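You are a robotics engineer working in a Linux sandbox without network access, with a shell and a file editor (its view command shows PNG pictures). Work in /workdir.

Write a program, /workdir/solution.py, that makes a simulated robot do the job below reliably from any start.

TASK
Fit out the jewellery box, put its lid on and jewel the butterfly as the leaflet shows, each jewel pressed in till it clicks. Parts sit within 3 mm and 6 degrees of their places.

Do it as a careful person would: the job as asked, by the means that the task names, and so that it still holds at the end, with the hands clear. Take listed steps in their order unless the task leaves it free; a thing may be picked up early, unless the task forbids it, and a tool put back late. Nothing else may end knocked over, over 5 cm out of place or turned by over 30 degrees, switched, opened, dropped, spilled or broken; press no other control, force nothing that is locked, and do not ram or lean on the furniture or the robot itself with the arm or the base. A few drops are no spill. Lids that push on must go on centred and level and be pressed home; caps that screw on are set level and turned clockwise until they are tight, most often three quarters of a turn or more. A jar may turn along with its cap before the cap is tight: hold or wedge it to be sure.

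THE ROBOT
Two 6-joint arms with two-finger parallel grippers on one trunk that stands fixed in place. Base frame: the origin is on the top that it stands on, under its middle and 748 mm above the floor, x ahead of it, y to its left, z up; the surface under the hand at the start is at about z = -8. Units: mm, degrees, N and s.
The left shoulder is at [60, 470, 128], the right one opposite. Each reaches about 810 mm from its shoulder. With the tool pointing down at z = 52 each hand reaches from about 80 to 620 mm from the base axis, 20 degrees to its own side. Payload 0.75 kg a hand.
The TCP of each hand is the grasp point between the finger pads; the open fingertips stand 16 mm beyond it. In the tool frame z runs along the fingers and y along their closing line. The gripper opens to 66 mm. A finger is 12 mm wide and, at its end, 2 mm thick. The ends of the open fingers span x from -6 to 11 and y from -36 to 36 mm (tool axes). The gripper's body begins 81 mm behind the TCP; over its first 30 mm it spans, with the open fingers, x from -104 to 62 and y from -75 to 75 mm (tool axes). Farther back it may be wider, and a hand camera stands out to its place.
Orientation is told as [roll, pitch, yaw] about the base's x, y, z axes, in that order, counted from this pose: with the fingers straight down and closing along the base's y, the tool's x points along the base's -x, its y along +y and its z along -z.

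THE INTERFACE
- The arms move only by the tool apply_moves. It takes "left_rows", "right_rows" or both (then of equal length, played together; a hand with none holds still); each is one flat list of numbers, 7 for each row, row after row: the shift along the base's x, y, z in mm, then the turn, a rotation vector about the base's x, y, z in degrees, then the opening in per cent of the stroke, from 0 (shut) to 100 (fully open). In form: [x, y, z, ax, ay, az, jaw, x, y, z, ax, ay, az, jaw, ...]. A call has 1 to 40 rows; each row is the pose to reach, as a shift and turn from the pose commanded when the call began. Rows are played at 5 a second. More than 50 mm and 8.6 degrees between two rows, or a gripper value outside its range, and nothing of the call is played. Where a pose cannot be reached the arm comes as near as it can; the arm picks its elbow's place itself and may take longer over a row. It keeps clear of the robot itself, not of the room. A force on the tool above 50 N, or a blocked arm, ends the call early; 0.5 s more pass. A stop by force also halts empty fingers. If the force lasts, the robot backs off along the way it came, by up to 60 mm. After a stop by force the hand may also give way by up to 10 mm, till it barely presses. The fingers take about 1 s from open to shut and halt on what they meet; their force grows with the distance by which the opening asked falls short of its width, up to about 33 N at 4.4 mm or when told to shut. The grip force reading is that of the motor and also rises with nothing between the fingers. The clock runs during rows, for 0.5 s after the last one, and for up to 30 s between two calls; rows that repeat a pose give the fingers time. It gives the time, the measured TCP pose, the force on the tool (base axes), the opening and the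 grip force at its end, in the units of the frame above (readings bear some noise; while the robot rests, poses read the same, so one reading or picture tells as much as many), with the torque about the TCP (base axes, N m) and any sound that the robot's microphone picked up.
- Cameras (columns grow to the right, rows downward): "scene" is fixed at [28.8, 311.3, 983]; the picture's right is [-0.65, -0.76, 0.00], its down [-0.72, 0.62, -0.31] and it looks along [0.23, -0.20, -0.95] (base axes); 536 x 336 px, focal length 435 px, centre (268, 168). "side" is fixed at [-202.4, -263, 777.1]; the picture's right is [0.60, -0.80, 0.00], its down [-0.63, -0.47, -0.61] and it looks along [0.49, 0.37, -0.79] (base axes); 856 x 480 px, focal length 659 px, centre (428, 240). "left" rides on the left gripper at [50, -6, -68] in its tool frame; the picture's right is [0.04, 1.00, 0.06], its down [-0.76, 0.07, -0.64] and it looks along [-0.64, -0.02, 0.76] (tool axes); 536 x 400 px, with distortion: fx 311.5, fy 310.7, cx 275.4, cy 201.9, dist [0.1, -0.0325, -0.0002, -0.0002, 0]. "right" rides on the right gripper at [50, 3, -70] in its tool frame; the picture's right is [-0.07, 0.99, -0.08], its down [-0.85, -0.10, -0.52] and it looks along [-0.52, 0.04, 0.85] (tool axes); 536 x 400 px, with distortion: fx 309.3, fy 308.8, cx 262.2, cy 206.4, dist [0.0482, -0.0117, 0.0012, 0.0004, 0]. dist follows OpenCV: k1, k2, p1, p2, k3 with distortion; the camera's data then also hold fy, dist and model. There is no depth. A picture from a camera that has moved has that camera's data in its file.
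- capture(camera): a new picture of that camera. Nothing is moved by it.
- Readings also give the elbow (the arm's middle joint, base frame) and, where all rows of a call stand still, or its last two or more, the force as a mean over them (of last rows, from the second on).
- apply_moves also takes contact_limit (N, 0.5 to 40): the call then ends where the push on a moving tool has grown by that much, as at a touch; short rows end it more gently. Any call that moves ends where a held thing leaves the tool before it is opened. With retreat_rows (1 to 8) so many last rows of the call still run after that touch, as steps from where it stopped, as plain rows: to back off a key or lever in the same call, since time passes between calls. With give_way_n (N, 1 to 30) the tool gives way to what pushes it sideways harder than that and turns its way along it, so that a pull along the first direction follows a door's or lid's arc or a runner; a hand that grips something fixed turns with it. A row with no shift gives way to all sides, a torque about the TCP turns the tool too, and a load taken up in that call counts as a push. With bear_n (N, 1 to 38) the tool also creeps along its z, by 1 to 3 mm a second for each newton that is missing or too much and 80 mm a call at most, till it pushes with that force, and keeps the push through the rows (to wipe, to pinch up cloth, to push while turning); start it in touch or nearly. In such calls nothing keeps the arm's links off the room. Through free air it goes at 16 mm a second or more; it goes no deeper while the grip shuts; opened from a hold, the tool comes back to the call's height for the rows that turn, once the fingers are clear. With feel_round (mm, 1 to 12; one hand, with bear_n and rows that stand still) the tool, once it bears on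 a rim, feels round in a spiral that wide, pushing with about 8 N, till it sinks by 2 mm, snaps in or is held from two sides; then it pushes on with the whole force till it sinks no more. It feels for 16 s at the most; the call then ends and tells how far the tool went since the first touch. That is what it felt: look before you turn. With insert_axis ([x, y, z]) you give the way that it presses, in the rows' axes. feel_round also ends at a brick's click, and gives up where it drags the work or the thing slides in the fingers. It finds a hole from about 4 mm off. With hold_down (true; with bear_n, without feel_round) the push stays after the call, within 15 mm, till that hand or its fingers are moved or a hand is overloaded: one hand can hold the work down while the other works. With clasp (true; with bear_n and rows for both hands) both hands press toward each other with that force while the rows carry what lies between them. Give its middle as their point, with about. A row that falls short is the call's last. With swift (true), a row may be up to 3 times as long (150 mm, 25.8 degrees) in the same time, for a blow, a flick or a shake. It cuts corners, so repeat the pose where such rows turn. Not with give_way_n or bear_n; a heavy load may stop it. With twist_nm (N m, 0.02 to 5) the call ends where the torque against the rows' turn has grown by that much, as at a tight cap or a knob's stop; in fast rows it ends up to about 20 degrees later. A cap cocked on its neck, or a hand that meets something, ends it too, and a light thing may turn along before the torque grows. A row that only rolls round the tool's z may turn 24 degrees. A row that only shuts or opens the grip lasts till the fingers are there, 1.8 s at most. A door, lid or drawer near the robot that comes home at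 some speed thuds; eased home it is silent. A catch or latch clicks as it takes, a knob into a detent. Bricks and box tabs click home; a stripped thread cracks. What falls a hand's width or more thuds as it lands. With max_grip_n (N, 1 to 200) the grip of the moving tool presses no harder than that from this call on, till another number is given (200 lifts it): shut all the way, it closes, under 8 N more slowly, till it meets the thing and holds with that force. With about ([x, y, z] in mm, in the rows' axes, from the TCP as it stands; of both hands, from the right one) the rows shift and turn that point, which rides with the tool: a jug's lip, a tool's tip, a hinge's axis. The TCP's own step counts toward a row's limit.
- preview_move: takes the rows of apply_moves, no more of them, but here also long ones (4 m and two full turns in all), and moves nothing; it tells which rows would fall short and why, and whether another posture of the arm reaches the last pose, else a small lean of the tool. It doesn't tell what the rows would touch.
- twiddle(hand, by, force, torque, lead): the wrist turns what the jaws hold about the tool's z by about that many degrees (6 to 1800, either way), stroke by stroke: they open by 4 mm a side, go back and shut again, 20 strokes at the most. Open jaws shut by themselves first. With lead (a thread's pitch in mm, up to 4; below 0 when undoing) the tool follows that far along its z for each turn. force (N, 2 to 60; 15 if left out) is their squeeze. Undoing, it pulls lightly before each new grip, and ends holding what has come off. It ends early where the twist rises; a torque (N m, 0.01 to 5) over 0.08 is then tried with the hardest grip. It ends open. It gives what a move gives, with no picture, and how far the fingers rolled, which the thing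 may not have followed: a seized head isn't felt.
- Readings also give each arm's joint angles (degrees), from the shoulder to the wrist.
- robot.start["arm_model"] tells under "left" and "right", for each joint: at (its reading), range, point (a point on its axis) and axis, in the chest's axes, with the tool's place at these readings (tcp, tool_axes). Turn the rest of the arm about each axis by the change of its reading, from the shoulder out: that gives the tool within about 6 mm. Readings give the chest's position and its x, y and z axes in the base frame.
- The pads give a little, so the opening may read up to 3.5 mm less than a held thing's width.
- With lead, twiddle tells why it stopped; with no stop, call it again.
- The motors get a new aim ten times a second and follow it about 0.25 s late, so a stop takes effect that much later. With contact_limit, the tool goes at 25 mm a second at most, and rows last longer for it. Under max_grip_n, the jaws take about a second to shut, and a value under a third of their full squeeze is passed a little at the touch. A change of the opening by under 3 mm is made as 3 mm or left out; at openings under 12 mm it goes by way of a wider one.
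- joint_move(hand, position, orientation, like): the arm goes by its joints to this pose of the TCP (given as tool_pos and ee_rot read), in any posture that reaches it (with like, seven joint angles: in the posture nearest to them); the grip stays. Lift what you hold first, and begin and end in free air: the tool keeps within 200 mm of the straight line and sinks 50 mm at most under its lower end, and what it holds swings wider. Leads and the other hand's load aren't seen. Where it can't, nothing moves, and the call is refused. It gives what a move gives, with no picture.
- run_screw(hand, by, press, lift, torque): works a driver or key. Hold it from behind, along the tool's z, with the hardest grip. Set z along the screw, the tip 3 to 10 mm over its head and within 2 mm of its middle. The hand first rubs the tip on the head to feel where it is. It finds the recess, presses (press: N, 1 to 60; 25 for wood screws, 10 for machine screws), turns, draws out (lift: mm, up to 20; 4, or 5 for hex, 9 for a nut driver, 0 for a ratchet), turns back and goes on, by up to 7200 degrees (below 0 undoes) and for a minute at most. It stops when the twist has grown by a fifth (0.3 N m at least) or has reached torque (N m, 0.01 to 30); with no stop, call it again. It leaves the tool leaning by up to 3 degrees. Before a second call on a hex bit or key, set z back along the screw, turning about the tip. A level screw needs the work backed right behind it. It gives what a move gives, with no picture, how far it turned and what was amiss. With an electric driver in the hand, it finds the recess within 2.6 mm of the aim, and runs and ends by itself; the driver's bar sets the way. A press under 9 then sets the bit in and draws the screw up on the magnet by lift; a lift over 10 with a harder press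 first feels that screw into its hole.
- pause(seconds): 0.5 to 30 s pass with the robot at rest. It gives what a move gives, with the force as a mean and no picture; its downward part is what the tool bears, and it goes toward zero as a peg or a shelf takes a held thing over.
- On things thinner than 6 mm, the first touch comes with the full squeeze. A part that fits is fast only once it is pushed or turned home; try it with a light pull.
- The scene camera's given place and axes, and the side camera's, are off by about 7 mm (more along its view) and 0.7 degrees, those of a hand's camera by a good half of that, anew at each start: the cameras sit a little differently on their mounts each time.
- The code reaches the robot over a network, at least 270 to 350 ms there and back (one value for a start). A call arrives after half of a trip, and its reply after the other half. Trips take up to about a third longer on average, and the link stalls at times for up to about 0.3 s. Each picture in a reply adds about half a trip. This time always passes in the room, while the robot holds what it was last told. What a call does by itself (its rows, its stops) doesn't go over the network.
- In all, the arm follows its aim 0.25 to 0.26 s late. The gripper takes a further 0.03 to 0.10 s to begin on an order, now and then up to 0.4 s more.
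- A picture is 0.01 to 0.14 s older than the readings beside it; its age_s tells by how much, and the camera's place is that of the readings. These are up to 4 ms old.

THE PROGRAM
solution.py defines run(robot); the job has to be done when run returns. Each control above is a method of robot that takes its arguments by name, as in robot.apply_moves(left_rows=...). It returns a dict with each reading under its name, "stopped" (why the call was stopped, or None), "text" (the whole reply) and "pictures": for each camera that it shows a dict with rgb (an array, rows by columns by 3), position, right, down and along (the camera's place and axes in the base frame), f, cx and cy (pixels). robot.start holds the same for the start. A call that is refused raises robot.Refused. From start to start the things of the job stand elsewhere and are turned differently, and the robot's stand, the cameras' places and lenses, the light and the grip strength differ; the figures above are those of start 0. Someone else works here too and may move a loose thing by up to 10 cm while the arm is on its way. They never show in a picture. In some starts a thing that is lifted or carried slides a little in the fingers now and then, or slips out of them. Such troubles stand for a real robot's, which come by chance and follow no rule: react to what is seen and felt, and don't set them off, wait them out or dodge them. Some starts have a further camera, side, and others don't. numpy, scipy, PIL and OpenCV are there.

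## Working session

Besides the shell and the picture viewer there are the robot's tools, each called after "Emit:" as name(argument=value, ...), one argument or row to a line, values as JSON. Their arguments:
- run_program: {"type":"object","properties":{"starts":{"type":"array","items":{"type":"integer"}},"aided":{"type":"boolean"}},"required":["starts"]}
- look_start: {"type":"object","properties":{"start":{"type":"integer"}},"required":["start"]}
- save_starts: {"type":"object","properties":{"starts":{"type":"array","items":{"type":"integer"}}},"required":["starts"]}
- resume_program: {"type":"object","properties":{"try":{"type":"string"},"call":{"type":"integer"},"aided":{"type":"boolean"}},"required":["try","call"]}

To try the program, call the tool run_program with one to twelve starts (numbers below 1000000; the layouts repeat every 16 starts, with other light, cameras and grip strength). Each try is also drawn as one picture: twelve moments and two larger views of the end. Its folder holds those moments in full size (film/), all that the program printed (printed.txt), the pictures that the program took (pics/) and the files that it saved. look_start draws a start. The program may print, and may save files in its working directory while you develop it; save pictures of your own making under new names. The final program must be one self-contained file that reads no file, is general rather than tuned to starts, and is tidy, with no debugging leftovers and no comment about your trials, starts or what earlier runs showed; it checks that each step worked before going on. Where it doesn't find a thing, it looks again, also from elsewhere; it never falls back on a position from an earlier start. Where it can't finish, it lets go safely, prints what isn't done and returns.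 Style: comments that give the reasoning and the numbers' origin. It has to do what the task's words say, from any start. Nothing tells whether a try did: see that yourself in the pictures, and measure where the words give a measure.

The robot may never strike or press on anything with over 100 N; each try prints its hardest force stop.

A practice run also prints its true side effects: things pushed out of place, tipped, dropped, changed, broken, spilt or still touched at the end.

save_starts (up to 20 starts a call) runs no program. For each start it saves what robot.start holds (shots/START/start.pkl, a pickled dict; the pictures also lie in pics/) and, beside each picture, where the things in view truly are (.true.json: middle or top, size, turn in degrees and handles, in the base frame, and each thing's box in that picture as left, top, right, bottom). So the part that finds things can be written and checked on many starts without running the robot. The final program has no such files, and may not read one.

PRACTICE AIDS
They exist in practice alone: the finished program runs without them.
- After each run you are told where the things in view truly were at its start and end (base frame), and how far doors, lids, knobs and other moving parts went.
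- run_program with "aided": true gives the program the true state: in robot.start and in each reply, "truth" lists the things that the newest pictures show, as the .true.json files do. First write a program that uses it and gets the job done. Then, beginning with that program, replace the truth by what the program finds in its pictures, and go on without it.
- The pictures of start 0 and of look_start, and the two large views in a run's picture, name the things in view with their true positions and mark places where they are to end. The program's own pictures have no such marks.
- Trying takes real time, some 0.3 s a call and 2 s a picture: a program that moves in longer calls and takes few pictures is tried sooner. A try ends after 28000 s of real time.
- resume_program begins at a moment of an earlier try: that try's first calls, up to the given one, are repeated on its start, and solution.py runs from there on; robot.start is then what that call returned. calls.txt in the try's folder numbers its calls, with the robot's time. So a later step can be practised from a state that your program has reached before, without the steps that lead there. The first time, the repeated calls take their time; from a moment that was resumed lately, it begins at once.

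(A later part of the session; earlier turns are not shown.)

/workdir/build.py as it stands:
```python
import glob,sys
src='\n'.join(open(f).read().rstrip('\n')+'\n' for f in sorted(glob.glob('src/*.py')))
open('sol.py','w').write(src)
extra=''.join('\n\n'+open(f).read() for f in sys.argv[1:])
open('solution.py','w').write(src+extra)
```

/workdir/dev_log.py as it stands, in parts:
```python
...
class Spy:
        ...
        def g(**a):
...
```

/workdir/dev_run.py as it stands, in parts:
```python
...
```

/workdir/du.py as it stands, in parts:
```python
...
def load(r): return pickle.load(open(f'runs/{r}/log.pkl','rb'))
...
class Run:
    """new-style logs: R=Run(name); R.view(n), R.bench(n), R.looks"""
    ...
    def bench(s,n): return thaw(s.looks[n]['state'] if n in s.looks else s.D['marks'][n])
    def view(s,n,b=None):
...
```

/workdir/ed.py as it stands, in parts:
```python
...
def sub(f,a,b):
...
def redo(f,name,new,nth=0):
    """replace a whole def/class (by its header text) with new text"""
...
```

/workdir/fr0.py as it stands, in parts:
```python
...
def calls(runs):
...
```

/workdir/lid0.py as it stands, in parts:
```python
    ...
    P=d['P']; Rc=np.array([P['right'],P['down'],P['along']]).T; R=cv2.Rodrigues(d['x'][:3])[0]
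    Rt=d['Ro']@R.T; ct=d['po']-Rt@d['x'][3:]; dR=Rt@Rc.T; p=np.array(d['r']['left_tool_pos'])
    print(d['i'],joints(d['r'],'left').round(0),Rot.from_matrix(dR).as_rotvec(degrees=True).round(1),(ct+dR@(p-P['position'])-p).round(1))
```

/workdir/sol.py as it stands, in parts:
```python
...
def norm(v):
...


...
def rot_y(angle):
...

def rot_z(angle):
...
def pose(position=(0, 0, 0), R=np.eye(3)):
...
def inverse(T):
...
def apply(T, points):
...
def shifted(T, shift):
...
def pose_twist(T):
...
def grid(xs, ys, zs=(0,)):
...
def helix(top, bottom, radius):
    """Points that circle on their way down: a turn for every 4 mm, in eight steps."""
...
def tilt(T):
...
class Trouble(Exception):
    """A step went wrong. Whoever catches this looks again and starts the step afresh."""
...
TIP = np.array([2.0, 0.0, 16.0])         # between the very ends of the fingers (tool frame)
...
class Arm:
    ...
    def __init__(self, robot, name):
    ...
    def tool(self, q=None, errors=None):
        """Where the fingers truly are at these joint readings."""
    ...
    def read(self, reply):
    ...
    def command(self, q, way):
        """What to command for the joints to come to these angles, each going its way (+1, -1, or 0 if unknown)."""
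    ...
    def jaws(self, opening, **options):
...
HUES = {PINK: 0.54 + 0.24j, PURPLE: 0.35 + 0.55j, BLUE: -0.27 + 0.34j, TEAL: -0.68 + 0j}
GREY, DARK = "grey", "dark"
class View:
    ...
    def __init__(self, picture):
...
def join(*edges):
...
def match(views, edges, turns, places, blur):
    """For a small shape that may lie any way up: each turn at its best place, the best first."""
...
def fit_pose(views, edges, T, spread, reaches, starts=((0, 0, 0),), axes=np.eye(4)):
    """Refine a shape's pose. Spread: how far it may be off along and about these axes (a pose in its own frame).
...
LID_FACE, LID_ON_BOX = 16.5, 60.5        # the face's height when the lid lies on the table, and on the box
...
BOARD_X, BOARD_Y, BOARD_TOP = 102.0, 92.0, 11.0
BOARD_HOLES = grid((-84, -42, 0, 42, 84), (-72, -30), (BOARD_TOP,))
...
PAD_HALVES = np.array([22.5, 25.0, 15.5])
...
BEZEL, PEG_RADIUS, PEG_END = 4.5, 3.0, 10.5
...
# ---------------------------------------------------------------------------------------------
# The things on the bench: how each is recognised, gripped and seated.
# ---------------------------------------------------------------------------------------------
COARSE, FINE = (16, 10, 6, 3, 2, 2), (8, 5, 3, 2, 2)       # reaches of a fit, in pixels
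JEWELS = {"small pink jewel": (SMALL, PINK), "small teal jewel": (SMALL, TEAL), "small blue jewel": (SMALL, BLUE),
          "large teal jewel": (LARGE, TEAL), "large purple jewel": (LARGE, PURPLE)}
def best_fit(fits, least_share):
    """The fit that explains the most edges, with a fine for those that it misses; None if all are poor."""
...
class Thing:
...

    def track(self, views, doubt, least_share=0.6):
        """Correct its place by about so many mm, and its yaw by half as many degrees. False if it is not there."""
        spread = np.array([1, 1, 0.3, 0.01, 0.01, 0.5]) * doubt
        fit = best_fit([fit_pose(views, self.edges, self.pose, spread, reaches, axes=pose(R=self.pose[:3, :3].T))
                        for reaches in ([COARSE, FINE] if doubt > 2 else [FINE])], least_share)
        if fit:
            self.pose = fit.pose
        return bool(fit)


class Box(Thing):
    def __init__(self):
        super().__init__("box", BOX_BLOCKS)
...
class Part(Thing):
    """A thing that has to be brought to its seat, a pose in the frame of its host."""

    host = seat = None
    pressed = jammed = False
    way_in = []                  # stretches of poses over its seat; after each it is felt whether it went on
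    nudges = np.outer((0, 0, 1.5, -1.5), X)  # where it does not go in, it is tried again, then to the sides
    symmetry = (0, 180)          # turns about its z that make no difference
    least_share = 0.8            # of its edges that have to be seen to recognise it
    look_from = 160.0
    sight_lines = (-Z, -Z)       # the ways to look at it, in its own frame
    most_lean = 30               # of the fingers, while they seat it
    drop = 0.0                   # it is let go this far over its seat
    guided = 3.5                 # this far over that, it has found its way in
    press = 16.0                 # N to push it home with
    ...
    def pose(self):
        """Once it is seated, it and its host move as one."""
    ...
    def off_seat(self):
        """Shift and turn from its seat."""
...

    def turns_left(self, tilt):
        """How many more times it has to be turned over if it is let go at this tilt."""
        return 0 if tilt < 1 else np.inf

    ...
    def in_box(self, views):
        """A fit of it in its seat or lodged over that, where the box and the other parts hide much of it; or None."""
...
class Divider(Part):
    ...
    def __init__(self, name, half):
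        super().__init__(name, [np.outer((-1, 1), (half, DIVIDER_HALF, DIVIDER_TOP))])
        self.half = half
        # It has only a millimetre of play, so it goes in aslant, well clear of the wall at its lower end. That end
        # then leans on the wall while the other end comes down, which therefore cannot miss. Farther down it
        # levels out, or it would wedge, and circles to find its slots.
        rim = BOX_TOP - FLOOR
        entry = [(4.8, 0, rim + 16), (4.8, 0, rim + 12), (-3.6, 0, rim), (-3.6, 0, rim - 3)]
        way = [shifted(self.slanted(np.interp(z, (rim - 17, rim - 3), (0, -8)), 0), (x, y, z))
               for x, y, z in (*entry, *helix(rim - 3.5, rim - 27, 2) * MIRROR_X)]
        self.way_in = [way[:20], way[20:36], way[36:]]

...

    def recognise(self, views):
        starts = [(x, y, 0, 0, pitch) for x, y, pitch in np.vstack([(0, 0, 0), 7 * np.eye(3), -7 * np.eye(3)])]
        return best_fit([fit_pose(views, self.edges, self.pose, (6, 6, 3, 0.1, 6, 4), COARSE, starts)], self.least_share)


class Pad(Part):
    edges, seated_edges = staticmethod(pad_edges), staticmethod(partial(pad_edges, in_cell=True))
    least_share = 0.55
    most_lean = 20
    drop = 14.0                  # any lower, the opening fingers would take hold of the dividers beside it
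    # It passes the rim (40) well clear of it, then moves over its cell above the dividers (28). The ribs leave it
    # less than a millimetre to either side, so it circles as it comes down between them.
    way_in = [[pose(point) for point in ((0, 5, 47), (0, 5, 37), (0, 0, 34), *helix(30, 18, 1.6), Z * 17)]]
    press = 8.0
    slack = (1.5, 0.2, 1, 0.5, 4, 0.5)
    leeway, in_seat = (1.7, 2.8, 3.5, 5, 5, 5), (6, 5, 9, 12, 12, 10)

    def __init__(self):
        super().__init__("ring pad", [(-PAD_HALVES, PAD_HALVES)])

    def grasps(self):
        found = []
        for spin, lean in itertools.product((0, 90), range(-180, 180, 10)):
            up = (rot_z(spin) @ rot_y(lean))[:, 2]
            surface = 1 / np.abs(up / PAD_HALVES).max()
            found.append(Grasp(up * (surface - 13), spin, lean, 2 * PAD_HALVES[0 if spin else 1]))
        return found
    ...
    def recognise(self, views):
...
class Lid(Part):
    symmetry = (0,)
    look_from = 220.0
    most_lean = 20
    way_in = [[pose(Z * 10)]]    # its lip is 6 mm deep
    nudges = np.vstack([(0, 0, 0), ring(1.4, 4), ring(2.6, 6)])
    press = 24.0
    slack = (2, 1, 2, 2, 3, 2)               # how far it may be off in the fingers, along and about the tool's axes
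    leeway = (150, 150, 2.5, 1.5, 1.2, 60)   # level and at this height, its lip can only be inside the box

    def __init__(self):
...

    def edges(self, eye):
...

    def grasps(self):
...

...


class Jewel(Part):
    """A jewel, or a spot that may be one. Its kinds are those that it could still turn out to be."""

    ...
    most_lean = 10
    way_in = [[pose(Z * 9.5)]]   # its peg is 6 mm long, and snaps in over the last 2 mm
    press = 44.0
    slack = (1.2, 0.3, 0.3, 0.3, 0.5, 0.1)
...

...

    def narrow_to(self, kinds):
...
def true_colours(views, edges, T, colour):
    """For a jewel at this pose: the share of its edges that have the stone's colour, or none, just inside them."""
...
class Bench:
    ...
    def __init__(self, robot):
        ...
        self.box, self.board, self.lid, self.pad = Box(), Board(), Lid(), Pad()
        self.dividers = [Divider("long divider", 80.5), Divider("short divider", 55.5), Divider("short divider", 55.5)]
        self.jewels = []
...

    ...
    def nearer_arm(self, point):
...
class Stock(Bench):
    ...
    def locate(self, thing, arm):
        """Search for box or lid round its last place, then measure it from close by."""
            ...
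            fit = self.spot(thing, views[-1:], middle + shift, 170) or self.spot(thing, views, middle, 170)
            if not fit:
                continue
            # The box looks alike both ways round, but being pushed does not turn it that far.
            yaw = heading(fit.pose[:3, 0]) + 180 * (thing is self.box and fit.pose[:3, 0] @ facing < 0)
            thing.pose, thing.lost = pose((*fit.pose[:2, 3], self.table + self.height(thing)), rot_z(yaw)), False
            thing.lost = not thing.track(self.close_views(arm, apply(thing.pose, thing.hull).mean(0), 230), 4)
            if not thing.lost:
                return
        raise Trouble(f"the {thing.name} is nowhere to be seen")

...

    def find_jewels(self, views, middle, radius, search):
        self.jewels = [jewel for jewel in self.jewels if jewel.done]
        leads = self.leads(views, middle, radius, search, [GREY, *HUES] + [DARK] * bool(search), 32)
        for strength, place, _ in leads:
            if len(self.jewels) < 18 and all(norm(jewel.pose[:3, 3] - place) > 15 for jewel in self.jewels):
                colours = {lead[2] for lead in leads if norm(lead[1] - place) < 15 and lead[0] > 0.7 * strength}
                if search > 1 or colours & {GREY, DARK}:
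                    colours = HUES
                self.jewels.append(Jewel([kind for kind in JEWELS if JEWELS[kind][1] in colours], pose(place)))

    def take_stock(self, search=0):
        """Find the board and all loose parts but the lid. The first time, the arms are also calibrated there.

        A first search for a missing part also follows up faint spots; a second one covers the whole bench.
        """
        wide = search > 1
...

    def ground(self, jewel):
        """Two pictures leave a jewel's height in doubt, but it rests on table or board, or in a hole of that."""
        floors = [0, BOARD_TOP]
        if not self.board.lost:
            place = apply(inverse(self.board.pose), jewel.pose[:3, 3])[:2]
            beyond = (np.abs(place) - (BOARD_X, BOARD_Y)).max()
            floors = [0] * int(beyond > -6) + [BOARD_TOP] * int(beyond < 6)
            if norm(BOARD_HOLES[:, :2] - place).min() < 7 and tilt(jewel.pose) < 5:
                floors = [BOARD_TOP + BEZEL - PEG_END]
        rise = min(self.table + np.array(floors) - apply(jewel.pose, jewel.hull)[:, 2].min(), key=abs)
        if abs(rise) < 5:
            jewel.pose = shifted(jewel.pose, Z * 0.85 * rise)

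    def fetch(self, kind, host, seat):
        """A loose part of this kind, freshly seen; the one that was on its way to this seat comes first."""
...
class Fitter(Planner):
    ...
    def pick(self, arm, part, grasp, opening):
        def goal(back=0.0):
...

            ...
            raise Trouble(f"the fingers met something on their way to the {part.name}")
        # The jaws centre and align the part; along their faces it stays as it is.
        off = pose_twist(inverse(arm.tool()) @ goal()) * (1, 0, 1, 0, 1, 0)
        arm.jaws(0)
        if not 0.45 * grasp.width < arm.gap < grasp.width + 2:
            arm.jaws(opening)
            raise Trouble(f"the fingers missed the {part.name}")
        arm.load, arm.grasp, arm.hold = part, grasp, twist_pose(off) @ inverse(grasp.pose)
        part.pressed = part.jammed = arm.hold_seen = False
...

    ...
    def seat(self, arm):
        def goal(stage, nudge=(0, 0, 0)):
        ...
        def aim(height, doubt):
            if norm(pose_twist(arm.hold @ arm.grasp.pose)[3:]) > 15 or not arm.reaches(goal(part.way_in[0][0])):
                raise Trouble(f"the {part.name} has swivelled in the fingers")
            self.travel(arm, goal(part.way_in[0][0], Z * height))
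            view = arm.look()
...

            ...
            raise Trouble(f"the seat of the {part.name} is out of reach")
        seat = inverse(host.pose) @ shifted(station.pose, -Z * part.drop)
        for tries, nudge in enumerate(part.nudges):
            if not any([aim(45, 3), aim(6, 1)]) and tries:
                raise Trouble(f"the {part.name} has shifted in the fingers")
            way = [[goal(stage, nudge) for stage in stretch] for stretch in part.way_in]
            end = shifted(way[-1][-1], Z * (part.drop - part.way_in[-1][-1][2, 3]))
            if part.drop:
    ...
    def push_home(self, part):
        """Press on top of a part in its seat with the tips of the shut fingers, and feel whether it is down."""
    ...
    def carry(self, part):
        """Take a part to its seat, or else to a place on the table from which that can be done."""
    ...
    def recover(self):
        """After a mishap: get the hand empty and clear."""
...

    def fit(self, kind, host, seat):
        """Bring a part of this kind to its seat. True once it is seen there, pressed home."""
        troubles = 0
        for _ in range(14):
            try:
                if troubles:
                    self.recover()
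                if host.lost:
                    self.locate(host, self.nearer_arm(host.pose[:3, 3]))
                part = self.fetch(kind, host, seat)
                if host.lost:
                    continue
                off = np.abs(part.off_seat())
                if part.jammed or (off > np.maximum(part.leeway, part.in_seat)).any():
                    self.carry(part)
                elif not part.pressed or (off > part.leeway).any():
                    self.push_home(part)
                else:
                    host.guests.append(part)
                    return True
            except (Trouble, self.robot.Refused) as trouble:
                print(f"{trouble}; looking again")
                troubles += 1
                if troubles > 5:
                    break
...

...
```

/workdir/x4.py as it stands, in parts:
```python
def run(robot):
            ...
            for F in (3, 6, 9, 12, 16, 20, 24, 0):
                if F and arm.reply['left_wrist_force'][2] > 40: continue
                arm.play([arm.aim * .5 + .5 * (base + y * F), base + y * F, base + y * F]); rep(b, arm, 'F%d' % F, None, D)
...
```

View /workdir/v/a.png

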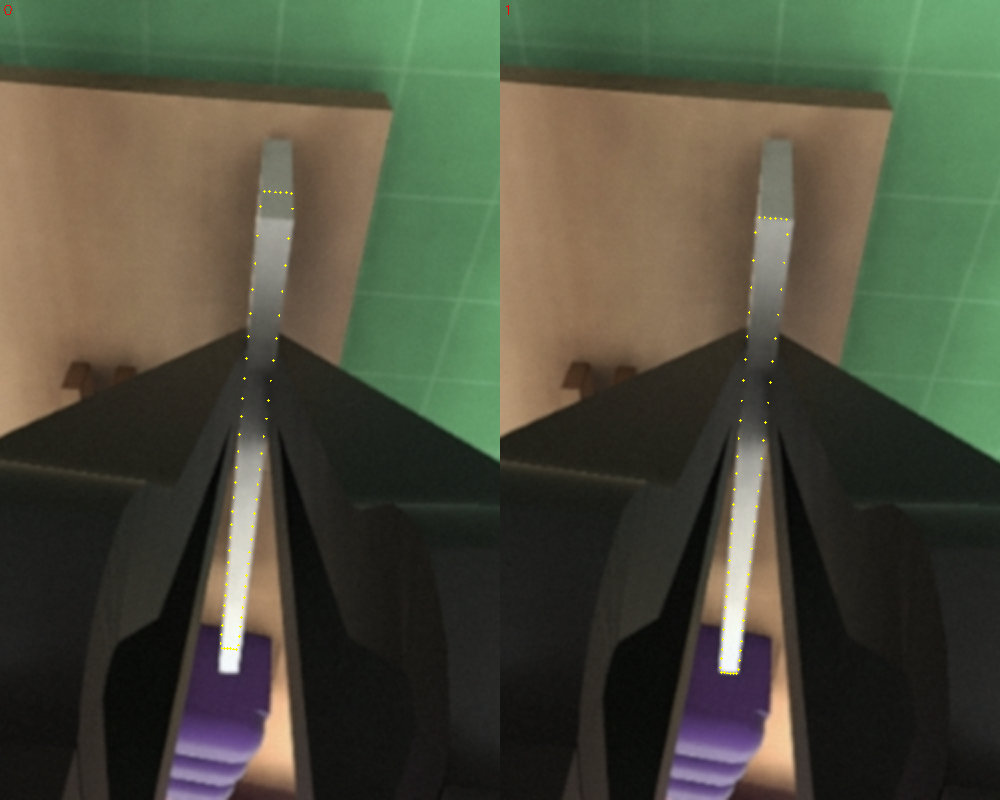

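```bash
cd /workdir && export OMP_NUM_THREADS=1; python3 - <<'E'
import glob,re,numpy as np,collections
np.set_printoptions(precision=1,suppress=True,linewidth=200)
D=collections.defaultdict(list)
for f in sorted(glob.glob('runs/02[0-3]_*/notes.txt')):
    prev=plan=''; name=''; first=False
    for l in open(f):
        if ' plan ' in l: plan=' '.join(l.split()[3:6]); first=True
        m=re.match(r'\d+ \d+s track (.*) 1 ',l)
        if m and first: name=m[1]
        m=re.match(r'(\d+) \d+s check_hold gap \S+ ([\d.]+)/(\d+) \[(.*?)\]',l)
        if m and first:
            first=False; D[name].append((np.array(m[4].split(),float),f[5:].split('/')[0].replace('start','')+':'+m[1],m[2],plan))
for k,v in D.items():
    A=np.array([x[0] for x in v]); print(k,len(v),'mean',A.mean(0),'sd',A.std(0))
    for x in sorted(v,key=lambda x:-abs(x[0][0]))[:4]: print('    ',*x)
from du import *; from sol import *
np.set_printoptions(precision=2)
R=Run('023_start75')
for n in range(213,235):
    c=R.calls[n]
    if c['kind']=='look': print(n,'look',c['q'],c['pic'].get('age_s'),[(t['centre'],t['tilt']) for t in c['truth'] if t['name']=='short divider'])
    else: print(n,c['tag'][:2],c['r']['left_joint angles'],c['r']['left_tool_pos'],c['r']['left_wrist_force'],c['r']['left_ft_torque'])
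E
```

```text
long divider 46 mean [ 0.1 -0.  -0.8  0.   0.4 -0.2] sd [0.8 0.1 0.8 0.  0.7 0.3]
     [-3.   0.1 -1.2  0.  -0.5 -0.2] 020_42:208 0.91 left lean -10
     [ 2.7  0.2 -3.6  0.   1.7 -0.1] 022_54:136 0.90 left lean 10
     [-1.7 -0.2  0.4 -0.1  0.6 -0.2] 021_62:134 0.88 left lean 0
     [-1.2  0.  -1.9  0.  -0.5 -0.1] 020_47:137 0.86 left lean -10
short divider 107 mean [-0.3  0.  -0.5  0.  -0.2 -0.1] sd [0.9 0.1 0.3 0.  0.5 0.2]
     [ 3.8 -0.4 -0.9 -0.1 -1.7 -0.4] 020_46:398 0.81 left lean 0
     [ 3.6 -0.4 -1.  -0.1 -1.8 -0.4] 020_46:450 0.81 left lean 0
     [-3.4 -0.1 -1.2 -0.1 -1.8 -0.4] 023_75:220 0.86 left lean -10
     [-2.4  0.3 -1.5  0.1 -1.5 -0.1] 020_42:258 0.89 left lean -10
ring pad 101 mean [ 0.1 -0.  -0.5 -0.1  0.1 -0. ] sd [0.7 0.1 1.1 0.3 1.6 0.2]
     [ -2.1   0.    2.6  -0.1 -10.6   0.5] 022_75:379 0.47 left lean 0
     [-2.1 -0.1 -2.6 -0.6  1.3 -0.3] 022_78:280 0.73 left lean -20
     [-1.7  0.1  1.4 -0.3 -0.1  0.2] 023_75:331 0.84 left lean -20
     [ 1.2 -0.1 -1.6 -0.1 -1.6 -0.2] 020_36:414 0.76 left lean 10
lid 55 mean [-0.1  0.  -0.4  0.  -0.4 -0. ] sd [0.3 0.1 0.3 0.1 0.3 0.2]
     [ 1.1  0.1 -1.2 -0.1 -0.   0.1] 020_38:407 0.84 left lean 0
     [-0.9  0.  -1.2 -0.  -0.4  0.3] 021_41:356 0.83 left lean 0
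     [-0.8  0.  -0.3  0.1 -0.1 -0.1] 022_50:394 0.79 left lean 0
     [ 0.6  0.1 -0.2  0.1 -0.7  0.2] 020_41:371 0.79 left lean 0
jewel 496 mean [-0.1  0.  -0.1 -0.   0.1  0. ] sd [0.5 0.1 0.1 0.  0.4 0. ]
     [-1.7  0.3 -0.1 -0.   0.6 -0. ] 020_46:715 0.73 left lean 0
     [-1.7  0.2 -0.2 -0.  -0.3  0. ] 021_61:476 0.66 left lean 0
     [-1.7  0.2 -0.1 -0.   0.   0. ] 023_82:676 0.67 left lean 40
     [-1.7  0.1 -0.1  0.   0.2 -0. ] 023_86:735 0.79 left lean 0
213 ['glide', 'pick'] [53.9, 43.0, 0.0, 56.1, 4.3, 71.1, -41.9] [389.0, -5.9, 63.1] [1.4, -1.6, 4.3] [0.22, 0.28, -0.03]
214 look [ 53.92  42.9   56.29   4.36  70.93 -41.95] 0.113 [([377.0, 185.0, 22.0], 0), ([391.0, -19.0, 24.0], 0)]
215 ['settle', 'pick'] [54.0, 43.4, 0.0, 56.8, 4.3, 70.3, -42.1] [388.6, -6.0, 56.2] [3.6, -4.0, 3.6] [0.23, 0.23, -0.02]
216 ['settle', 'pick'] [54.1, 43.5, 0.0, 55.7, 4.3, 71.3, -41.7] [387.7, -7.4, 60.3] [2.0, -3.3, 3.7] [0.2, 0.26, 0.02]
217 ['settle', 'pick'] [54.1, 43.2, 0.0, 56.1, 4.0, 70.8, -41.4] [389.4, -6.5, 61.2] [1.0, -1.6, 5.2] [0.34, 0.14, -0.01]
218 ['glide', 'pick'] [53.8, 44.2, 0.0, 57.8, 4.4, 68.3, -42.5] [390.4, -5.7, 42.8] [1.3, -1.5, 4.8] [0.32, 0.16, -0.05]
219 ['jaws', 'pick'] [53.8, 44.2, 0.0, 58.7, 4.6, 67.5, -42.7] [389.2, -4.7, 37.6] [1.6, -3.3, 2.5] [0.29, 0.09, -0.02]
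220 look [ 53.78  44.27  58.7    4.62  67.54 -42.66] 0.134 [([377.0, 185.0, 22.0], 0), ([391.0, -19.0, 24.0], 0)]
221 ['glide', 'pick'] [53.8, 43.0, 0.0, 54.7, 4.2, 72.9, -41.8] [390.4, -5.1, 70.4] [1.9, -2.8, -6.9] [-0.32, -0.11, 0.0]
222 ['swing', 'travel'] [38.4, 0.3, 0.0, 109.1, 10.1, 64.4, -73.1] [327.6, 217.8, 132.1] [3.8, -3.6, 1.5] [0.05, 0.05, -0.03]
223 look [ 38.38   0.26 109.16  10.07  64.37 -73.11] 0.137 [([377.0, 185.0, 22.0], 0), ([321.0, 200.0, 118.0], 2)]
224 ['glide', 'travel'] [37.9, 2.8, 0.0, 113.8, 11.7, 57.1, -75.9] [328.0, 218.2, 95.3] [1.9, -2.2, 4.0] [0.21, 0.21, -0.06]
225 look [ 37.88   2.81 113.75  11.74  57.09 -75.85] 0.12 [([377.0, 185.0, 22.0], 0), ([322.0, 200.0, 81.0], 3)]
226 ['glide', 'seat'] [38.0, 3.1, 0.0, 114.2, 11.8, 56.3, -75.7] [328.0, 217.7, 91.4] [0.6, -0.8, 5.3] [0.19, 0.27, -0.02]
227 ['settle', 'seat'] [38.2, 3.0, 0.0, 114.6, 11.5, 55.7, -75.4] [327.0, 217.5, 90.1] [1.8, -2.1, 3.9] [0.24, 0.25, -0.1]
228 ['glide', 'seat'] [39.1, 4.9, 0.0, 116.3, 9.6, 52.2, -74.4] [327.8, 218.9, 70.3] [7.9, -8.4, 1.5] [0.0, 0.13, 0.01]
229 ['glide', 'seat'] [40.2, 5.5, 0.0, 116.1, 7.6, 51.9, -72.9] [327.1, 217.1, 66.5] [6.9, -8.4, 4.7] [0.4, 0.24, -0.06]
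230 ['glide', 'seat'] [40.2, 5.7, 0.0, 116.4, 7.8, 50.8, -72.9] [328.0, 216.2, 64.3] [4.3, -3.9, 13.3] [0.46, 0.36, -0.08]
231 ['glide', 'seat'] [39.7, 2.5, 0.0, 113.2, 6.8, 57.1, -71.4] [330.9, 219.3, 98.3] [1.5, 0.0, -6.9] [-0.27, -0.26, 0.01]
232 ['glide', 'travel'] [38.2, -0.1, 0.0, 109.3, 10.5, 64.2, -73.7] [327.7, 217.7, 133.9] [1.1, -2.0, -6.4] [-0.09, -0.35, 0.02]
233 look [ 38.19  -0.12 109.33  10.5   64.1  -73.63] 0.11 [([377.0, 185.0, 25.0], 2), ([322.0, 203.0, 113.0], 19)]
234 ['glide', 'travel'] [38.0, 2.4, 0.0, 114.0, 11.5, 56.7, -75.2] [327.9, 217.9, 96.6] [0.2, -0.9, 4.5] [0.28, 0.21, -0.1]
```

```bash
cd /workdir && export OMP_NUM_THREADS=1; cat > t56.py <<'E'
# tool drift while the jaws shut, against the first in-hand fit
from du import *; from sol import *; import glob,re,os
np.set_printoptions(precision=1)
A=[]
for d in sorted(glob.glob('runs/02[1-3]_*')):
    r=os.path.basename(d); R=Run(r); first=False
    for l in open(d+'/notes.txt'):
        if ' plan ' in l: first=True
        m=re.match(r'(\d+) \d+s check_hold gap \S+ ([\d.]+)/(\d+) \[(.*?)\]',l)
        if m and first:
            first=False; n=int(m[1]); b=R.bench(n); a=getattr(b,R.looks[n]['h']); T2=a.tool(); aim=a.aim-a.command(a.q,0); a.read(R.calls[n-2]['r']); T1=a.tool(); q1=a.q
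            A.append((apply(inverse(T1)@T2,TIP)-TIP,np.array(m[4].split(),float),r+':%d'%n,a.load.name,R.looks[n]['q']-q1,a.aim-a.command(q1,0),a.learnt[:,2]))
D=np.array([a[0] for a in A]); print(len(D),D.mean(0),D.std(0),np.percentile(D[:,2],[50,90,95,99]))
for a in sorted(A,key=lambda a:-norm(a[0][[0,2]]))[:22]: print(*a)
V=np.array([a[1] for a in A]); print(np.polyfit(D[:,0],V[:,0],1)*100,np.polyfit(D[:,2],V[:,0],1)*100)
E
python3 t56.py
```

```text
642 [ 0.  -0.   0.6] [0.4 0.4 0.6] [0.4 1.4 1.9 2.6]
[ 1.8 -1.3  4.9] [-3.4 -0.1 -1.2 -0.1 -1.8 -0.4] 023_start75:220 short divider [ 0.   0.1  0.8  0.1 -0.7 -0.2] [ 0.1  0.6  1.1  0.1 -0.6 -0.1] [-0.2 -0.3]
[ 2.2 -0.1  2.3] [-2.1  0.1 -0.9  0.  -1.  -0.3] 022_start63:224 short divider [-0.2  0.2  0.2  0.1  0.2  0. ] [-0.2  0.9  0.1  0.1  0.1  0.1] [ 0.5 -0.1]
[1.6 0.9 2.7] [-2.1 -0.1 -2.6 -0.6  1.3 -0.3] 022_start78:280 ring pad [ 0.   0.3  0.  -0.4  0.   0.5] [ 0.1  0.9  0.7 -0.2  0.2  0.5] [-0.  0.]
[-1.  -0.3  3. ] [-0.2  0.  -0.   0.   0.2 -0. ] 023_start41:805 jewel [ 0.1  0.3  0.  -0.1  0.  -0.2] [ 0.1  1.1  0.2  0.1 -0.  -0.2] [-0.3 -0.1]
[ 1.3 -0.1  2.8] [-1.7  0.2 -0.1 -0.   0.   0. ] 023_start82:676 jewel [-0.   0.2  0.2  0.2 -0.2 -0.2] [-0.2  1.1  0.   0.2  0.  -0.2] [ 0.4 -0.1]
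[ 0.8 -0.2  2.8] [-1.7  0.1 -0.1  0.   0.2 -0. ] 023_start86:735 jewel [ 0.   0.4 -0.2  0.1  0.1  0. ] [-0.   1.2 -0.1  0.2  0.1 -0. ] [0.4 0. ]
[-0.   0.7  2.8] [-0.7  0.1 -0.1  0.   0.1 -0. ] 023_start82:564 jewel [ 0.  -0.   0.6 -0.  -0.7 -0. ] [-0.1  0.5  1.   0.  -0.6 -0.2] [ 0.5 -0.1]
[ 0.8 -0.9  2.7] [-1.2  0.1 -0.  -0.  -0.1 -0. ] 023_start78:435 jewel [-0.   0.4 -0.   0.   0.1 -0. ] [ 0.1  0.9  0.3  0.1  0.  -0. ] [-0.2 -0. ]
[-0.9 -0.5  2.5] [-0.4 -0.4 -0.2  0.  -0.1  0. ] 022_start54:582 jewel [-0.  -0.1  0.7  0.1 -0.7 -0.1] [-0.1  0.6  1.2  0.3 -0.9 -0.1] [-0.1 -0. ]
[ 0.8 -0.8  2.5] [-1.3  0.2 -1.1  0.1 -1.  -0.2] 023_start78:222 short divider [-0.   0.   0.5  0.2 -0.4 -0.1] [-0.1  0.6  0.7  0.1 -0.3 -0.1] [-0.2  0.1]
[ 0.3 -0.4  2.6] [-1.1  0.  -0.6  0.  -0.8 -0.1] 023_start74:229 short divider [-0.  -0.1  0.6  0.1 -0.6 -0.1] [-0.2  0.9  0.4  0.3 -0.1 -0.4] [ 0.1 -0.1]
[ 0.1 -0.2  2.6] [-0.7  0.1 -1.1  0.  -0.6  0.2] 021_start41:182 short divider [ 0.   0.1  0.4  0.  -0.5  0.1] [-0.1  0.5  0.9  0.  -0.6  0.1] [-0.1 -0.4]
[-0.7 -0.9  2.5] [-0.5 -0.2 -0.1 -0.  -0.  -0. ] 022_start57:846 jewel [-0.1 -0.1  0.7  0.3 -0.5 -0.2] [-0.3  0.4  1.2  0.1 -0.8 -0.1] [-0.3 -0.2]
[0.1 0.7 2.5] [-1.7  0.2 -0.2 -0.  -0.3  0. ] 021_start61:476 jewel [-0.1  0.3  0.   0.3 -0.  -0.3] [-0.1  0.8  0.5  0.3 -0.1 -0.1] [-0.3 -0.2]
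[ 0.5 -0.2  2.5] [-0.8 -0.  -1.3 -0.  -0.9 -0.1] 021_start55:176 short divider [-0.   0.2  0.   0.1 -0.  -0.1] [-0.2  0.6  0.9  0.2 -0.5 -0.3] [ 0.1 -0. ]
[0.9 0.2 2.3] [-0.3 -0.1 -1.1 -0.  -1.1 -0.4] 022_start57:177 short divider [-0.  -0.   0.5 -0.1 -0.4 -0.2] [ 0.1  0.8  0.7 -0.1 -0.3 -0.2] [-0.1 -0.5]
[1.2 0.  2.2] [-1.3  0.1 -0.9  0.  -0.8 -0.2] 022_start49:181 short divider [ 0.   0.2  0.  -0.2  0.  -0.1] [ 0.1  1.1  0.  -0.2  0.4 -0.2] [-0.2 -0.2]
[ 0.1 -0.2  2.4] [-0.7  0.1 -1.1  0.1 -0.3 -0.2] 023_start85:327 ring pad [-0.1  0.   0.4  0.2 -0.5 -0.3] [-0.3  0.7  0.7  0.4 -0.5 -0.4] [ 0.1 -0.2]
[-0.2  0.5  2.3] [-0.2  0.  -1.4  0.2  0.1 -0.8] 023_start67:374 ring pad [-0.  -0.   0.6  0.2 -0.7 -0.1] [-0.2  0.5  0.8  0.3 -0.7 -0.3] [-0.1 -0.1]
[-0.2  0.4  2.3] [-0.6 -0.  -0.   0.   0.  -0. ] 022_start67:692 jewel [-0.1  0.3  0.   0.1 -0.1 -0.1] [-0.1  0.6  0.4 -0.  -0.1 -0.2] [-0.  0.]
[-0.9  0.6  2.1] [ 0.5  0.1 -0.6  0.  -0.7 -0.1] 022_start78:232 short divider [-0.  -0.   0.5  0.  -0.3 -0. ] [-0.1  0.8  0.6  0.  -0.2 -0. ] [ 0.2 -0.1]
[-1.   0.7  2. ] [ 1.1  0.1 -1.9  0.1  0.2 -0.2] 021_start34:134 long divider [-0.   0.   0.5  0.3 -0.5 -0.4] [-0.2  0.7  0.9  0.3 -0.2 -0.3] [-0.1 -0.3]
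[-74.6 -11.2] [-36.8   8.5]
```

```bash
cd /workdir && cp -r src src_ctx8 && cat ed.py && cat > e5.py <<'E'
from ed import *
# grip offset after closing
sub(80,'''        # The jaws centre and align the part; along their faces it stays as it is.
        off = pose_twist(inverse(arm.tool()) @ goal()) * (1, 0, 1, 0, 1, 0)
        arm.jaws(0)
''','''        arm.jaws(0)
''')
sub(80,'''        arm.load, arm.grasp, arm.hold = part, grasp''','''        # The jaws centre and align the part; along their faces it stays as it is.
        off = pose_twist(inverse(arm.tool()) @ goal()) * (1, 0, 1, 0, 1, 0)
        arm.load, arm.grasp, arm.hold = part, grasp''')
# way_in as a method
sub(45,'''    way_in = []                  # stretches of poses over its seat; after each it is felt whether it went on
''','')
sub(45,'''    def turns_left(self, tilt):
        """How many''','''    def way_in(self, seat):
        """Stretches of poses over its seat, in that frame; after each it is felt whether the part went along."""
        return [[pose(Z * 9.7)]]             # a jewel's peg and the lid's lip are 6 mm deep

    def turns_left(self, tilt):
        """How many''')
sub(45,'''        self.half = half
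        # It has''','''        self.half = half

    def way_in(self, seat):
        # It has''')
sub(45,'self.way_in = [way[:20]','return [way[:20]')
sub(45,'''    # It passes the rim (40) well clear of it, then moves over its cell above the dividers (28). The ribs leave it
    # less than a millimetre to either side, so it circles as it comes down between them.
    way_in = [[pose(point) for point in ((0, 5, 47), (0, 5, 37), (0, 0, 34), *helix(30, 18, 1.6), Z * 17)]]
''','')
sub(45,'''        super().__init__("ring pad", [(-PAD_HALVES, PAD_HALVES)])
''','''        super().__init__("ring pad", [(-PAD_HALVES, PAD_HALVES)])

    def way_in(self, seat):
        # It passes the rim (40) well clear of it, then moves over its cell above the dividers (28). The ribs leave it
        # less than a millimetre to either side, so it circles as it comes down between them.
        y = 5 * seat[1, 1]
        return [[pose(point) for point in ((0, y, 47), (0, y, 37), Z * 34, *helix(30, 18, 1.6), Z * 17)]]
''')
sub(45,'''    way_in = [[pose(Z * 10)]]    # its lip is 6 mm deep
''','')
sub(45,'''    way_in = [[pose(Z * 9.5)]]   # its peg is 6 mm long, and snaps in over the last 2 mm
''','')
sub(80,'not arm.reaches(goal(part.way_in[0][0]))','not arm.reaches(goal(stages[0][0]))')
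sub(80,'goal(part.way_in[0][0], Z * height)','goal(stages[0][0], Z * height)')
sub(80,'''-Z * part.drop)
        for tries''','''-Z * part.drop)
        stages = part.way_in(seat)
        for tries''')
sub(80,'for stretch in part.way_in]','for stretch in stages]')
sub(80,'part.way_in[-1][-1][2, 3]','stages[-1][-1][2, 3]')
# tracking
redo(45,'track','''    def track(self, views, doubt, least_share=0.6):
        """Correct its place by about so many mm, and its yaw by half as many degrees. False if it is not there."""
        spread = np.array([1, 1, 0.3, 0.01, 0.01, 0.5]) * doubt
        fits = [fit_pose(views, self.edges, self.pose, spread, reaches, axes=pose(R=self.pose[:3, :3].T))
                for reaches in ([COARSE, FINE] if doubt > 2 else [FINE])]
        # Where few edges show, the long reach may catch a wrong one: so a jump has to explain clearly more of them.
        fit = max(fits, key=lambda fit: fit.share - 0.01 * norm(fit.values[:2]))
        if not best_fit([fit], least_share):
            return False
        self.pose = fit.pose
        return True
''',0)
# recognising jewels
redo(45,'recognise','''    def recognise(self, views):
        places = grid(*[np.arange(-10.5, 11, 1.5)] * 2, (-6, -3, 0, 3)) + self.pose[:3, 3]
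        fits = {kind: max(jewel_fits(views, places, *JEWELS[kind]), key=lambda fit: fit.worth) for kind in self.kinds}
        best = max(fits, key=lambda kind: fits[kind].worth)
        fit = fits[best]
        if fit.share < 0.68 or fit.colours < 0.65:
            return None
        # The farther it is turned over, the less its stone shows; face down it shows only its size.
        least = fit.worth - np.interp(tilt(fit.pose), (50, 100, 120), (0, 0.06, 1))
        self.narrow_to([kind for kind in fits if JEWELS[kind][0] == JEWELS[best][0] and fits[kind].worth >= least])
        return fit


def jewel_fits(views, places, radius, colour):
    """Fits of a jewel that stands, lies on peg and rim, leans on something, or lies on its side, a facet or its top."""
    edges = partial(jewel_edges, radius, colour)
    for slant, loose in ((0, 0), (74 - 3.3 * radius, 3), (68, 5), (93, 2), (132, 6), (180, 0)):
        turns = [rot_z(yaw) @ rot_y(slant) for yaw in range(0, 360, 20 if loose else 360)]
        for T in match(views, edges, turns, places, 0.8)[:2]:
            fit = fit_pose(views, edges, T, (3, 3, 2, 3 * loose + 0.01, loose + 0.01, 0.01), FINE)
            fit.colours = true_colours(views, edges, fit.pose, colour)
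            # The metal mirrors its surroundings. So colours count for less than edges, and a standing jewel, whose
            # bezel hardly shows against the ground, gets a head start.
            fit.worth = fit.share * np.sqrt(fit.colours) * (1 if slant else 1.25)
            yield fit
''',3)
E
python3 e5.py && sed -n '/^class Jewel/,$p' src/45_things* | sed -n 40,85p
```

```text
import glob
def sub(f,a,b):
    f=glob.glob('src/%s*'%f)[0] if isinstance(f,int) else f
    s=open(f).read(); assert s.count(a)==1,(f,a,s.count(a)); open(f,'w').write(s.replace(a,b))
def redo(f,name,new,nth=0):
    """replace a whole def/class (by its header text) with new text"""
    f=glob.glob('src/%s*'%f)[0] if isinstance(f,int) else f
    L=open(f).read().split('\n'); i=[k for k,l in enumerate(L) if l.strip().startswith(('def %s('%name,'class %s('%name,'class %s:'%name))][nth]
    ind=len(L[i])-len(L[i].lstrip()); j=i+1
    while j<len(L) and (not L[j].strip() or len(L[j])-len(L[j].lstrip())>ind): j+=1
    if new:
        while not L[j-1].strip(): j-=1
    open(f,'w').write('\n'.join(L[:i]+(new.strip('\n').split('\n') if new else [])+L[j:]))
        fits = {kind: max(jewel_fits(views, places, *JEWELS[kind]), key=lambda fit: fit.worth) for kind in self.kinds}
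        best = max(fits, key=lambda kind: fits[kind].worth)
        fit = fits[best]
        if fit.share < 0.68 or fit.colours < 0.65:
            return None
        # The farther it is turned over, the less its stone shows; face down it shows only its size.
        least = fit.worth - np.interp(tilt(fit.pose), (50, 100, 120), (0, 0.06, 1))
        self.narrow_to([kind for kind in fits if JEWELS[kind][0] == JEWELS[best][0] and fits[kind].worth >= least])
        return fit


def jewel_fits(views, places, radius, colour):
    """Fits of a jewel that stands, lies on peg and rim, leans on something, or lies on its side, a facet or its top."""
    edges = partial(jewel_edges, radius, colour)
    for slant, loose in ((0, 0), (74 - 3.3 * radius, 3), (68, 5), (93, 2), (132, 6), (180, 0)):
        turns = [rot_z(yaw) @ rot_y(slant) for yaw in range(0, 360, 20 if loose else 360)]
        for T in match(views, edges, turns, places, 0.8)[:2]:
            fit = fit_pose(views, edges, T, (3, 3, 2, 3 * loose + 0.01, loose + 0.01, 0.01), FINE)
            fit.colours = true_colours(views, edges, fit.pose, colour)
            # The metal mirrors its surroundings. So colours count for less than edges, and a standing jewel, whose
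            # bezel hardly shows against the ground, gets a head start.
            fit.worth = fit.share * np.sqrt(fit.colours) * (1 if slant else 1.25)
            yield fit


def true_colours(views, edges, T, colour):
    """For a jewel at this pose: the share of its edges that have the stone's colour, or none, just inside them."""
    right = [False]
    for view in views:
        seen = inverse(view.pose) @ T
        points, directions, signs = edges(inverse(seen)[:3, 3])
        pixels, normals = view.trace(seen, points, directions)
        # Colours bleed across an edge, yet a stone may show as no more than a sliver: so two depths are tried.
        inside = pixels + np.multiply.outer((1.2, 2.6), normals) * view.focal[0] / seen[2, 3]
        tints = {hue: tint(sample(view.rgb, inside), hue) for hue in HUES}
        most = np.max(list(tints.values()), 0)
        fitting = np.where(signs == ANY, most[1] < 0.35, (tints[colour] >= most.clip(0.22)).any(0))
        right += list(fitting[view.shows(pixels)])
    return np.mean(right)
```

```bash
cd /workdir && cat > e6.py <<'E'
from ed import *
sub(60,'''        if not fit:
            self.blanks.append(part.pose[:3, 3])
            return False
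        part.pose, part.lost = fit.pose, False
        if part in self.jewels and not hosted:
            self.ground(part)
        return True
''','''        if fit:
            part.pose = fit.pose
            # A doubtful jewel that rests on nothing known is a drawing on the leaflet.
            part.lost = part in self.jewels and not hosted and not self.ground(part) and fit.worth < 0.8
        if part.lost:
            self.blanks.append(part.pose[:3, 3])
        return not part.lost
''')
redo(60,'ground','''    def ground(self, jewel):
        """Two pictures leave a jewel's height in doubt, so rest it on table, board or lid. False if it is on none."""
        floors = [0, BOARD_TOP]
        if not self.board.lost:
            place = apply(inverse(self.board.pose), jewel.pose[:3, 3])[:2]
            beyond = (np.abs(place) - (BOARD_X, BOARD_Y)).max()
            floors = [0] * int(beyond > -6) + [BOARD_TOP] * int(beyond < 6)
            if norm(BOARD_HOLES[:, :2] - place).min() < 7 and tilt(jewel.pose) < 5:
                floors = [BOARD_TOP + BEZEL - PEG_END]
        rise = min(self.table + np.r_[floors, LID_ON_BOX - 2] - apply(jewel.pose, jewel.hull)[:, 2].min(), key=abs)
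        if abs(rise) < 5:
            jewel.pose = shifted(jewel.pose, Z * 0.85 * rise)
        return abs(rise) < 5
''')
redo(60,'find_jewels','''    def find_jewels(self, views, middle, radius, search):
        leads, found = self.leads(views, middle, radius, search, [GREY, *HUES] + [DARK] * bool(search), 32), []
        for strength, place, _ in leads:
            colours = {lead[2] for lead in leads if norm(lead[1] - place) < 15 and lead[0] > 0.7 * strength}
            if search > 1 or colours & {GREY, DARK}:
                colours = HUES
            found.append(Jewel([kind for kind in JEWELS if JEWELS[kind][1] in colours], pose(place)))
        # A faint spot does not show in every survey, so earlier ones are kept till they have been looked at.
        earlier = [jewel for jewel in self.jewels if not jewel.lost]
        self.jewels = list(self.lid.guests)
        for jewels, most in ((found, 16 + 5 * search), (earlier, 20 + 5 * search)):
            for jewel in jewels:
                if len(self.jewels) < most and all(norm((jewel.pose - other.pose)[:3, 3]) > 15 for other in self.jewels):
                    self.jewels.append(jewel)
''')
redo(80,'fit','''    def fit(self, kind, host, seat):
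        """Bring a part of this kind to its seat, till it is seen there and pressed home."""
        troubles, mishap = 0, False
        for _ in range(16):
            try:
                if mishap:
                    self.recover()
                if mishap or host.lost:
                    self.locate(host, self.nearer_arm(host.pose[:3, 3]))
                part, mishap = self.fetch(kind, host, seat), False
                off = np.abs(part.off_seat())
                if part.jammed or (off > np.maximum(part.leeway, part.in_seat)).any():
                    self.carry(part)
                elif not part.pressed or (off > part.leeway).any():
                    self.push_home(part)
                else:
                    return host.guests.append(part)
            except (Trouble, self.robot.Refused) as trouble:
                print(f"{trouble}; looking again")
                troubles, mishap = troubles + 1, True
                if troubles > 6:
                    break
        raise Trouble(f"giving up on the {kind}")
''')
E
python3 e6.py && python3 build.py dev_log.py dev_run.py && cat > t57.py <<'E'
from du import *; from sol import *; import glob,os
np.set_printoptions(precision=1)
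S=pickle.load(open('insp_s.pkl','rb')); F={**pickle.load(open('fits0.pkl','rb')),**pickle.load(open('fits1.pkl','rb'))}
import collections; C=collections.Counter(); N=collections.Counter()
for i,fs in F.items():
    t=S[i]['t']
    if not t: continue
    for k in JEWELS:
        f=max([f for f in fs if f[0]==k],key=lambda f:f[2]*f[4]**.5*(1.25 if tilt(f[1])<5 else 1)); tb=int(np.digitize(t['tilt'],[5,60,115]))
        new=f[2]>=.68 and f[4]>=.65; g=max([f for f in fs if f[0]==k],key=lambda f:f[2]*f[4]*(1.25 if tilt(f[1])<5 else 1)); old=g[2]>=.65 and g[2]*g[4]>=.5
        N[tb]+=1
        if k!=t['name']:
            C[tb,'new']+=new; C[tb,'old']+=old
            if new and tb<2: print(i,t['name'],t['tilt'],'as',k,'t%d %.2f %.2f'%(tilt(f[1]),f[2],f[4]))
        elif not new: print('MISSED',i)
print(N,C)
E
python3 t57.py | tail -40; cat > t58.py <<'E'
# guests seen in the locate views before the lid
from du import *; from sol import *; import glob,os
np.set_printoptions(precision=1); A=[]
for d in sorted(glob.glob('runs/02[2-3]_*')):
    r=os.path.basename(d); R=Run(r); L=open(d+'/notes.txt').read().split('===== 4')
    if len(L)<2: continue
    n=int([l for l in L[1].split('\n') if 'locate box' in l][0].split()[0]); ns=sorted(R.looks); i=ns.index(n); b=R.bench(ns[i+1]); views=[R.view(k,b) for k in ns[i-1:i+1]]; o=[]
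    for p in list(b.box.guests):
        b.box.guests.remove(p); f=p.in_box(views)
        if f: p.pose=f.pose
        o.append('%.2f/%3d %.2f'%(f.share,f.found,np.max(np.abs(p.off_seat())/p.leeway)) if f else 'NONE'); b.box.guests.append(p)
    print(r,' | '.join(o))
E
python3 t58.py
```

```text
201 small pink jewel 43 as small teal jewel t124 0.71 0.81
201 small pink jewel 43 as small blue jewel t124 0.71 0.81
Counter({0: 260, 3: 195, 1: 195, 2: 100}) Counter({(3, 'new'): np.int64(70), (3, 'old'): np.int64(70), (2, 'old'): np.int64(15), (2, 'new'): np.int64(6), (1, 'new'): np.int64(2), (1, 'old'): np.int64(2), (0, 'new'): np.int64(0), (0, 'old'): np.int64(0)})
022_start41 1.00/209 0.27 | 1.00/136 0.22 | 1.00/136 0.30 | 0.82/183 0.51
022_start49 1.00/216 0.20 | 1.00/136 0.18 | 0.99/134 0.13 | 0.79/177 0.62
022_start50 1.00/216 0.33 | 0.97/126 0.24 | 1.00/130 0.24 | 0.82/183 0.56
022_start54 1.00/193 0.39 | 1.00/136 0.21 | 1.00/136 0.24 | 0.83/186 0.38
022_start57 0.97/202 0.35 | 0.98/121 0.31 | 0.98/128 0.31 | 0.83/185 0.57
022_start60 1.00/175 0.29 | 1.00/130 0.25 | 1.00/130 0.16 | 0.78/175 0.55
022_start63 1.00/195 0.35 | 1.00/136 0.23 | 1.00/136 0.15 | 0.77/174 0.48
022_start67 1.00/210 0.25 | 1.00/136 0.16 | 1.00/136 0.23 | 0.80/179 0.78
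022_start68 0.97/210 0.15 | 1.00/136 0.16 | 1.00/133 0.17 | 0.83/184 0.61
022_start74 0.89/178 0.19 | 1.00/136 0.24 | 1.00/136 0.10 | 0.92/206 0.29
022_start75 0.85/184 0.31 | NONE | 1.00/130 0.30 | 0.83/186 0.56
022_start78 0.86/172 0.33 | 1.00/130 0.20 | NONE | 0.80/176 0.70
023_start41 0.99/208 0.26 | 1.00/136 0.15 | 1.00/136 0.38 | 0.84/189 0.49
023_start57 0.95/201 0.45 | 0.98/125 0.33 | 1.00/128 0.33 | 0.74/165 0.68
023_start67 1.00/210 0.33 | 1.00/136 0.13 | 1.00/136 0.16 | 0.72/161 0.67
023_start74 0.91/180 0.30 | 1.00/136 0.29 | 1.00/136 0.14 | 0.82/187 0.57
023_start75 1.00/216 0.32 | 0.99/129 0.29 | 1.00/130 0.26 | 0.78/176 0.41
023_start78 1.00/201 0.32 | 1.00/130 0.22 | 1.00/130 0.22 | 0.83/184 0.65
023_start81 1.00/207 0.35 | 1.00/130 0.22 | 1.00/130 0.34 | 0.87/193 0.48
023_start82 0.99/192 0.46 | 1.00/130 0.26 | 1.00/130 0.31 | 0.84/187 0.52
023_start83 1.00/210 0.36 | 1.00/136 0.24 | 1.00/136 0.28 | 0.91/205 0.59
023_start85 0.93/200 0.44 | 1.00/130 0.39 | 0.97/126 0.29 | 0.76/168 0.61
023_start86 0.93/172 0.24 | 0.95/123 0.21 | 0.98/128 0.34 | 0.80/180 0.58
```

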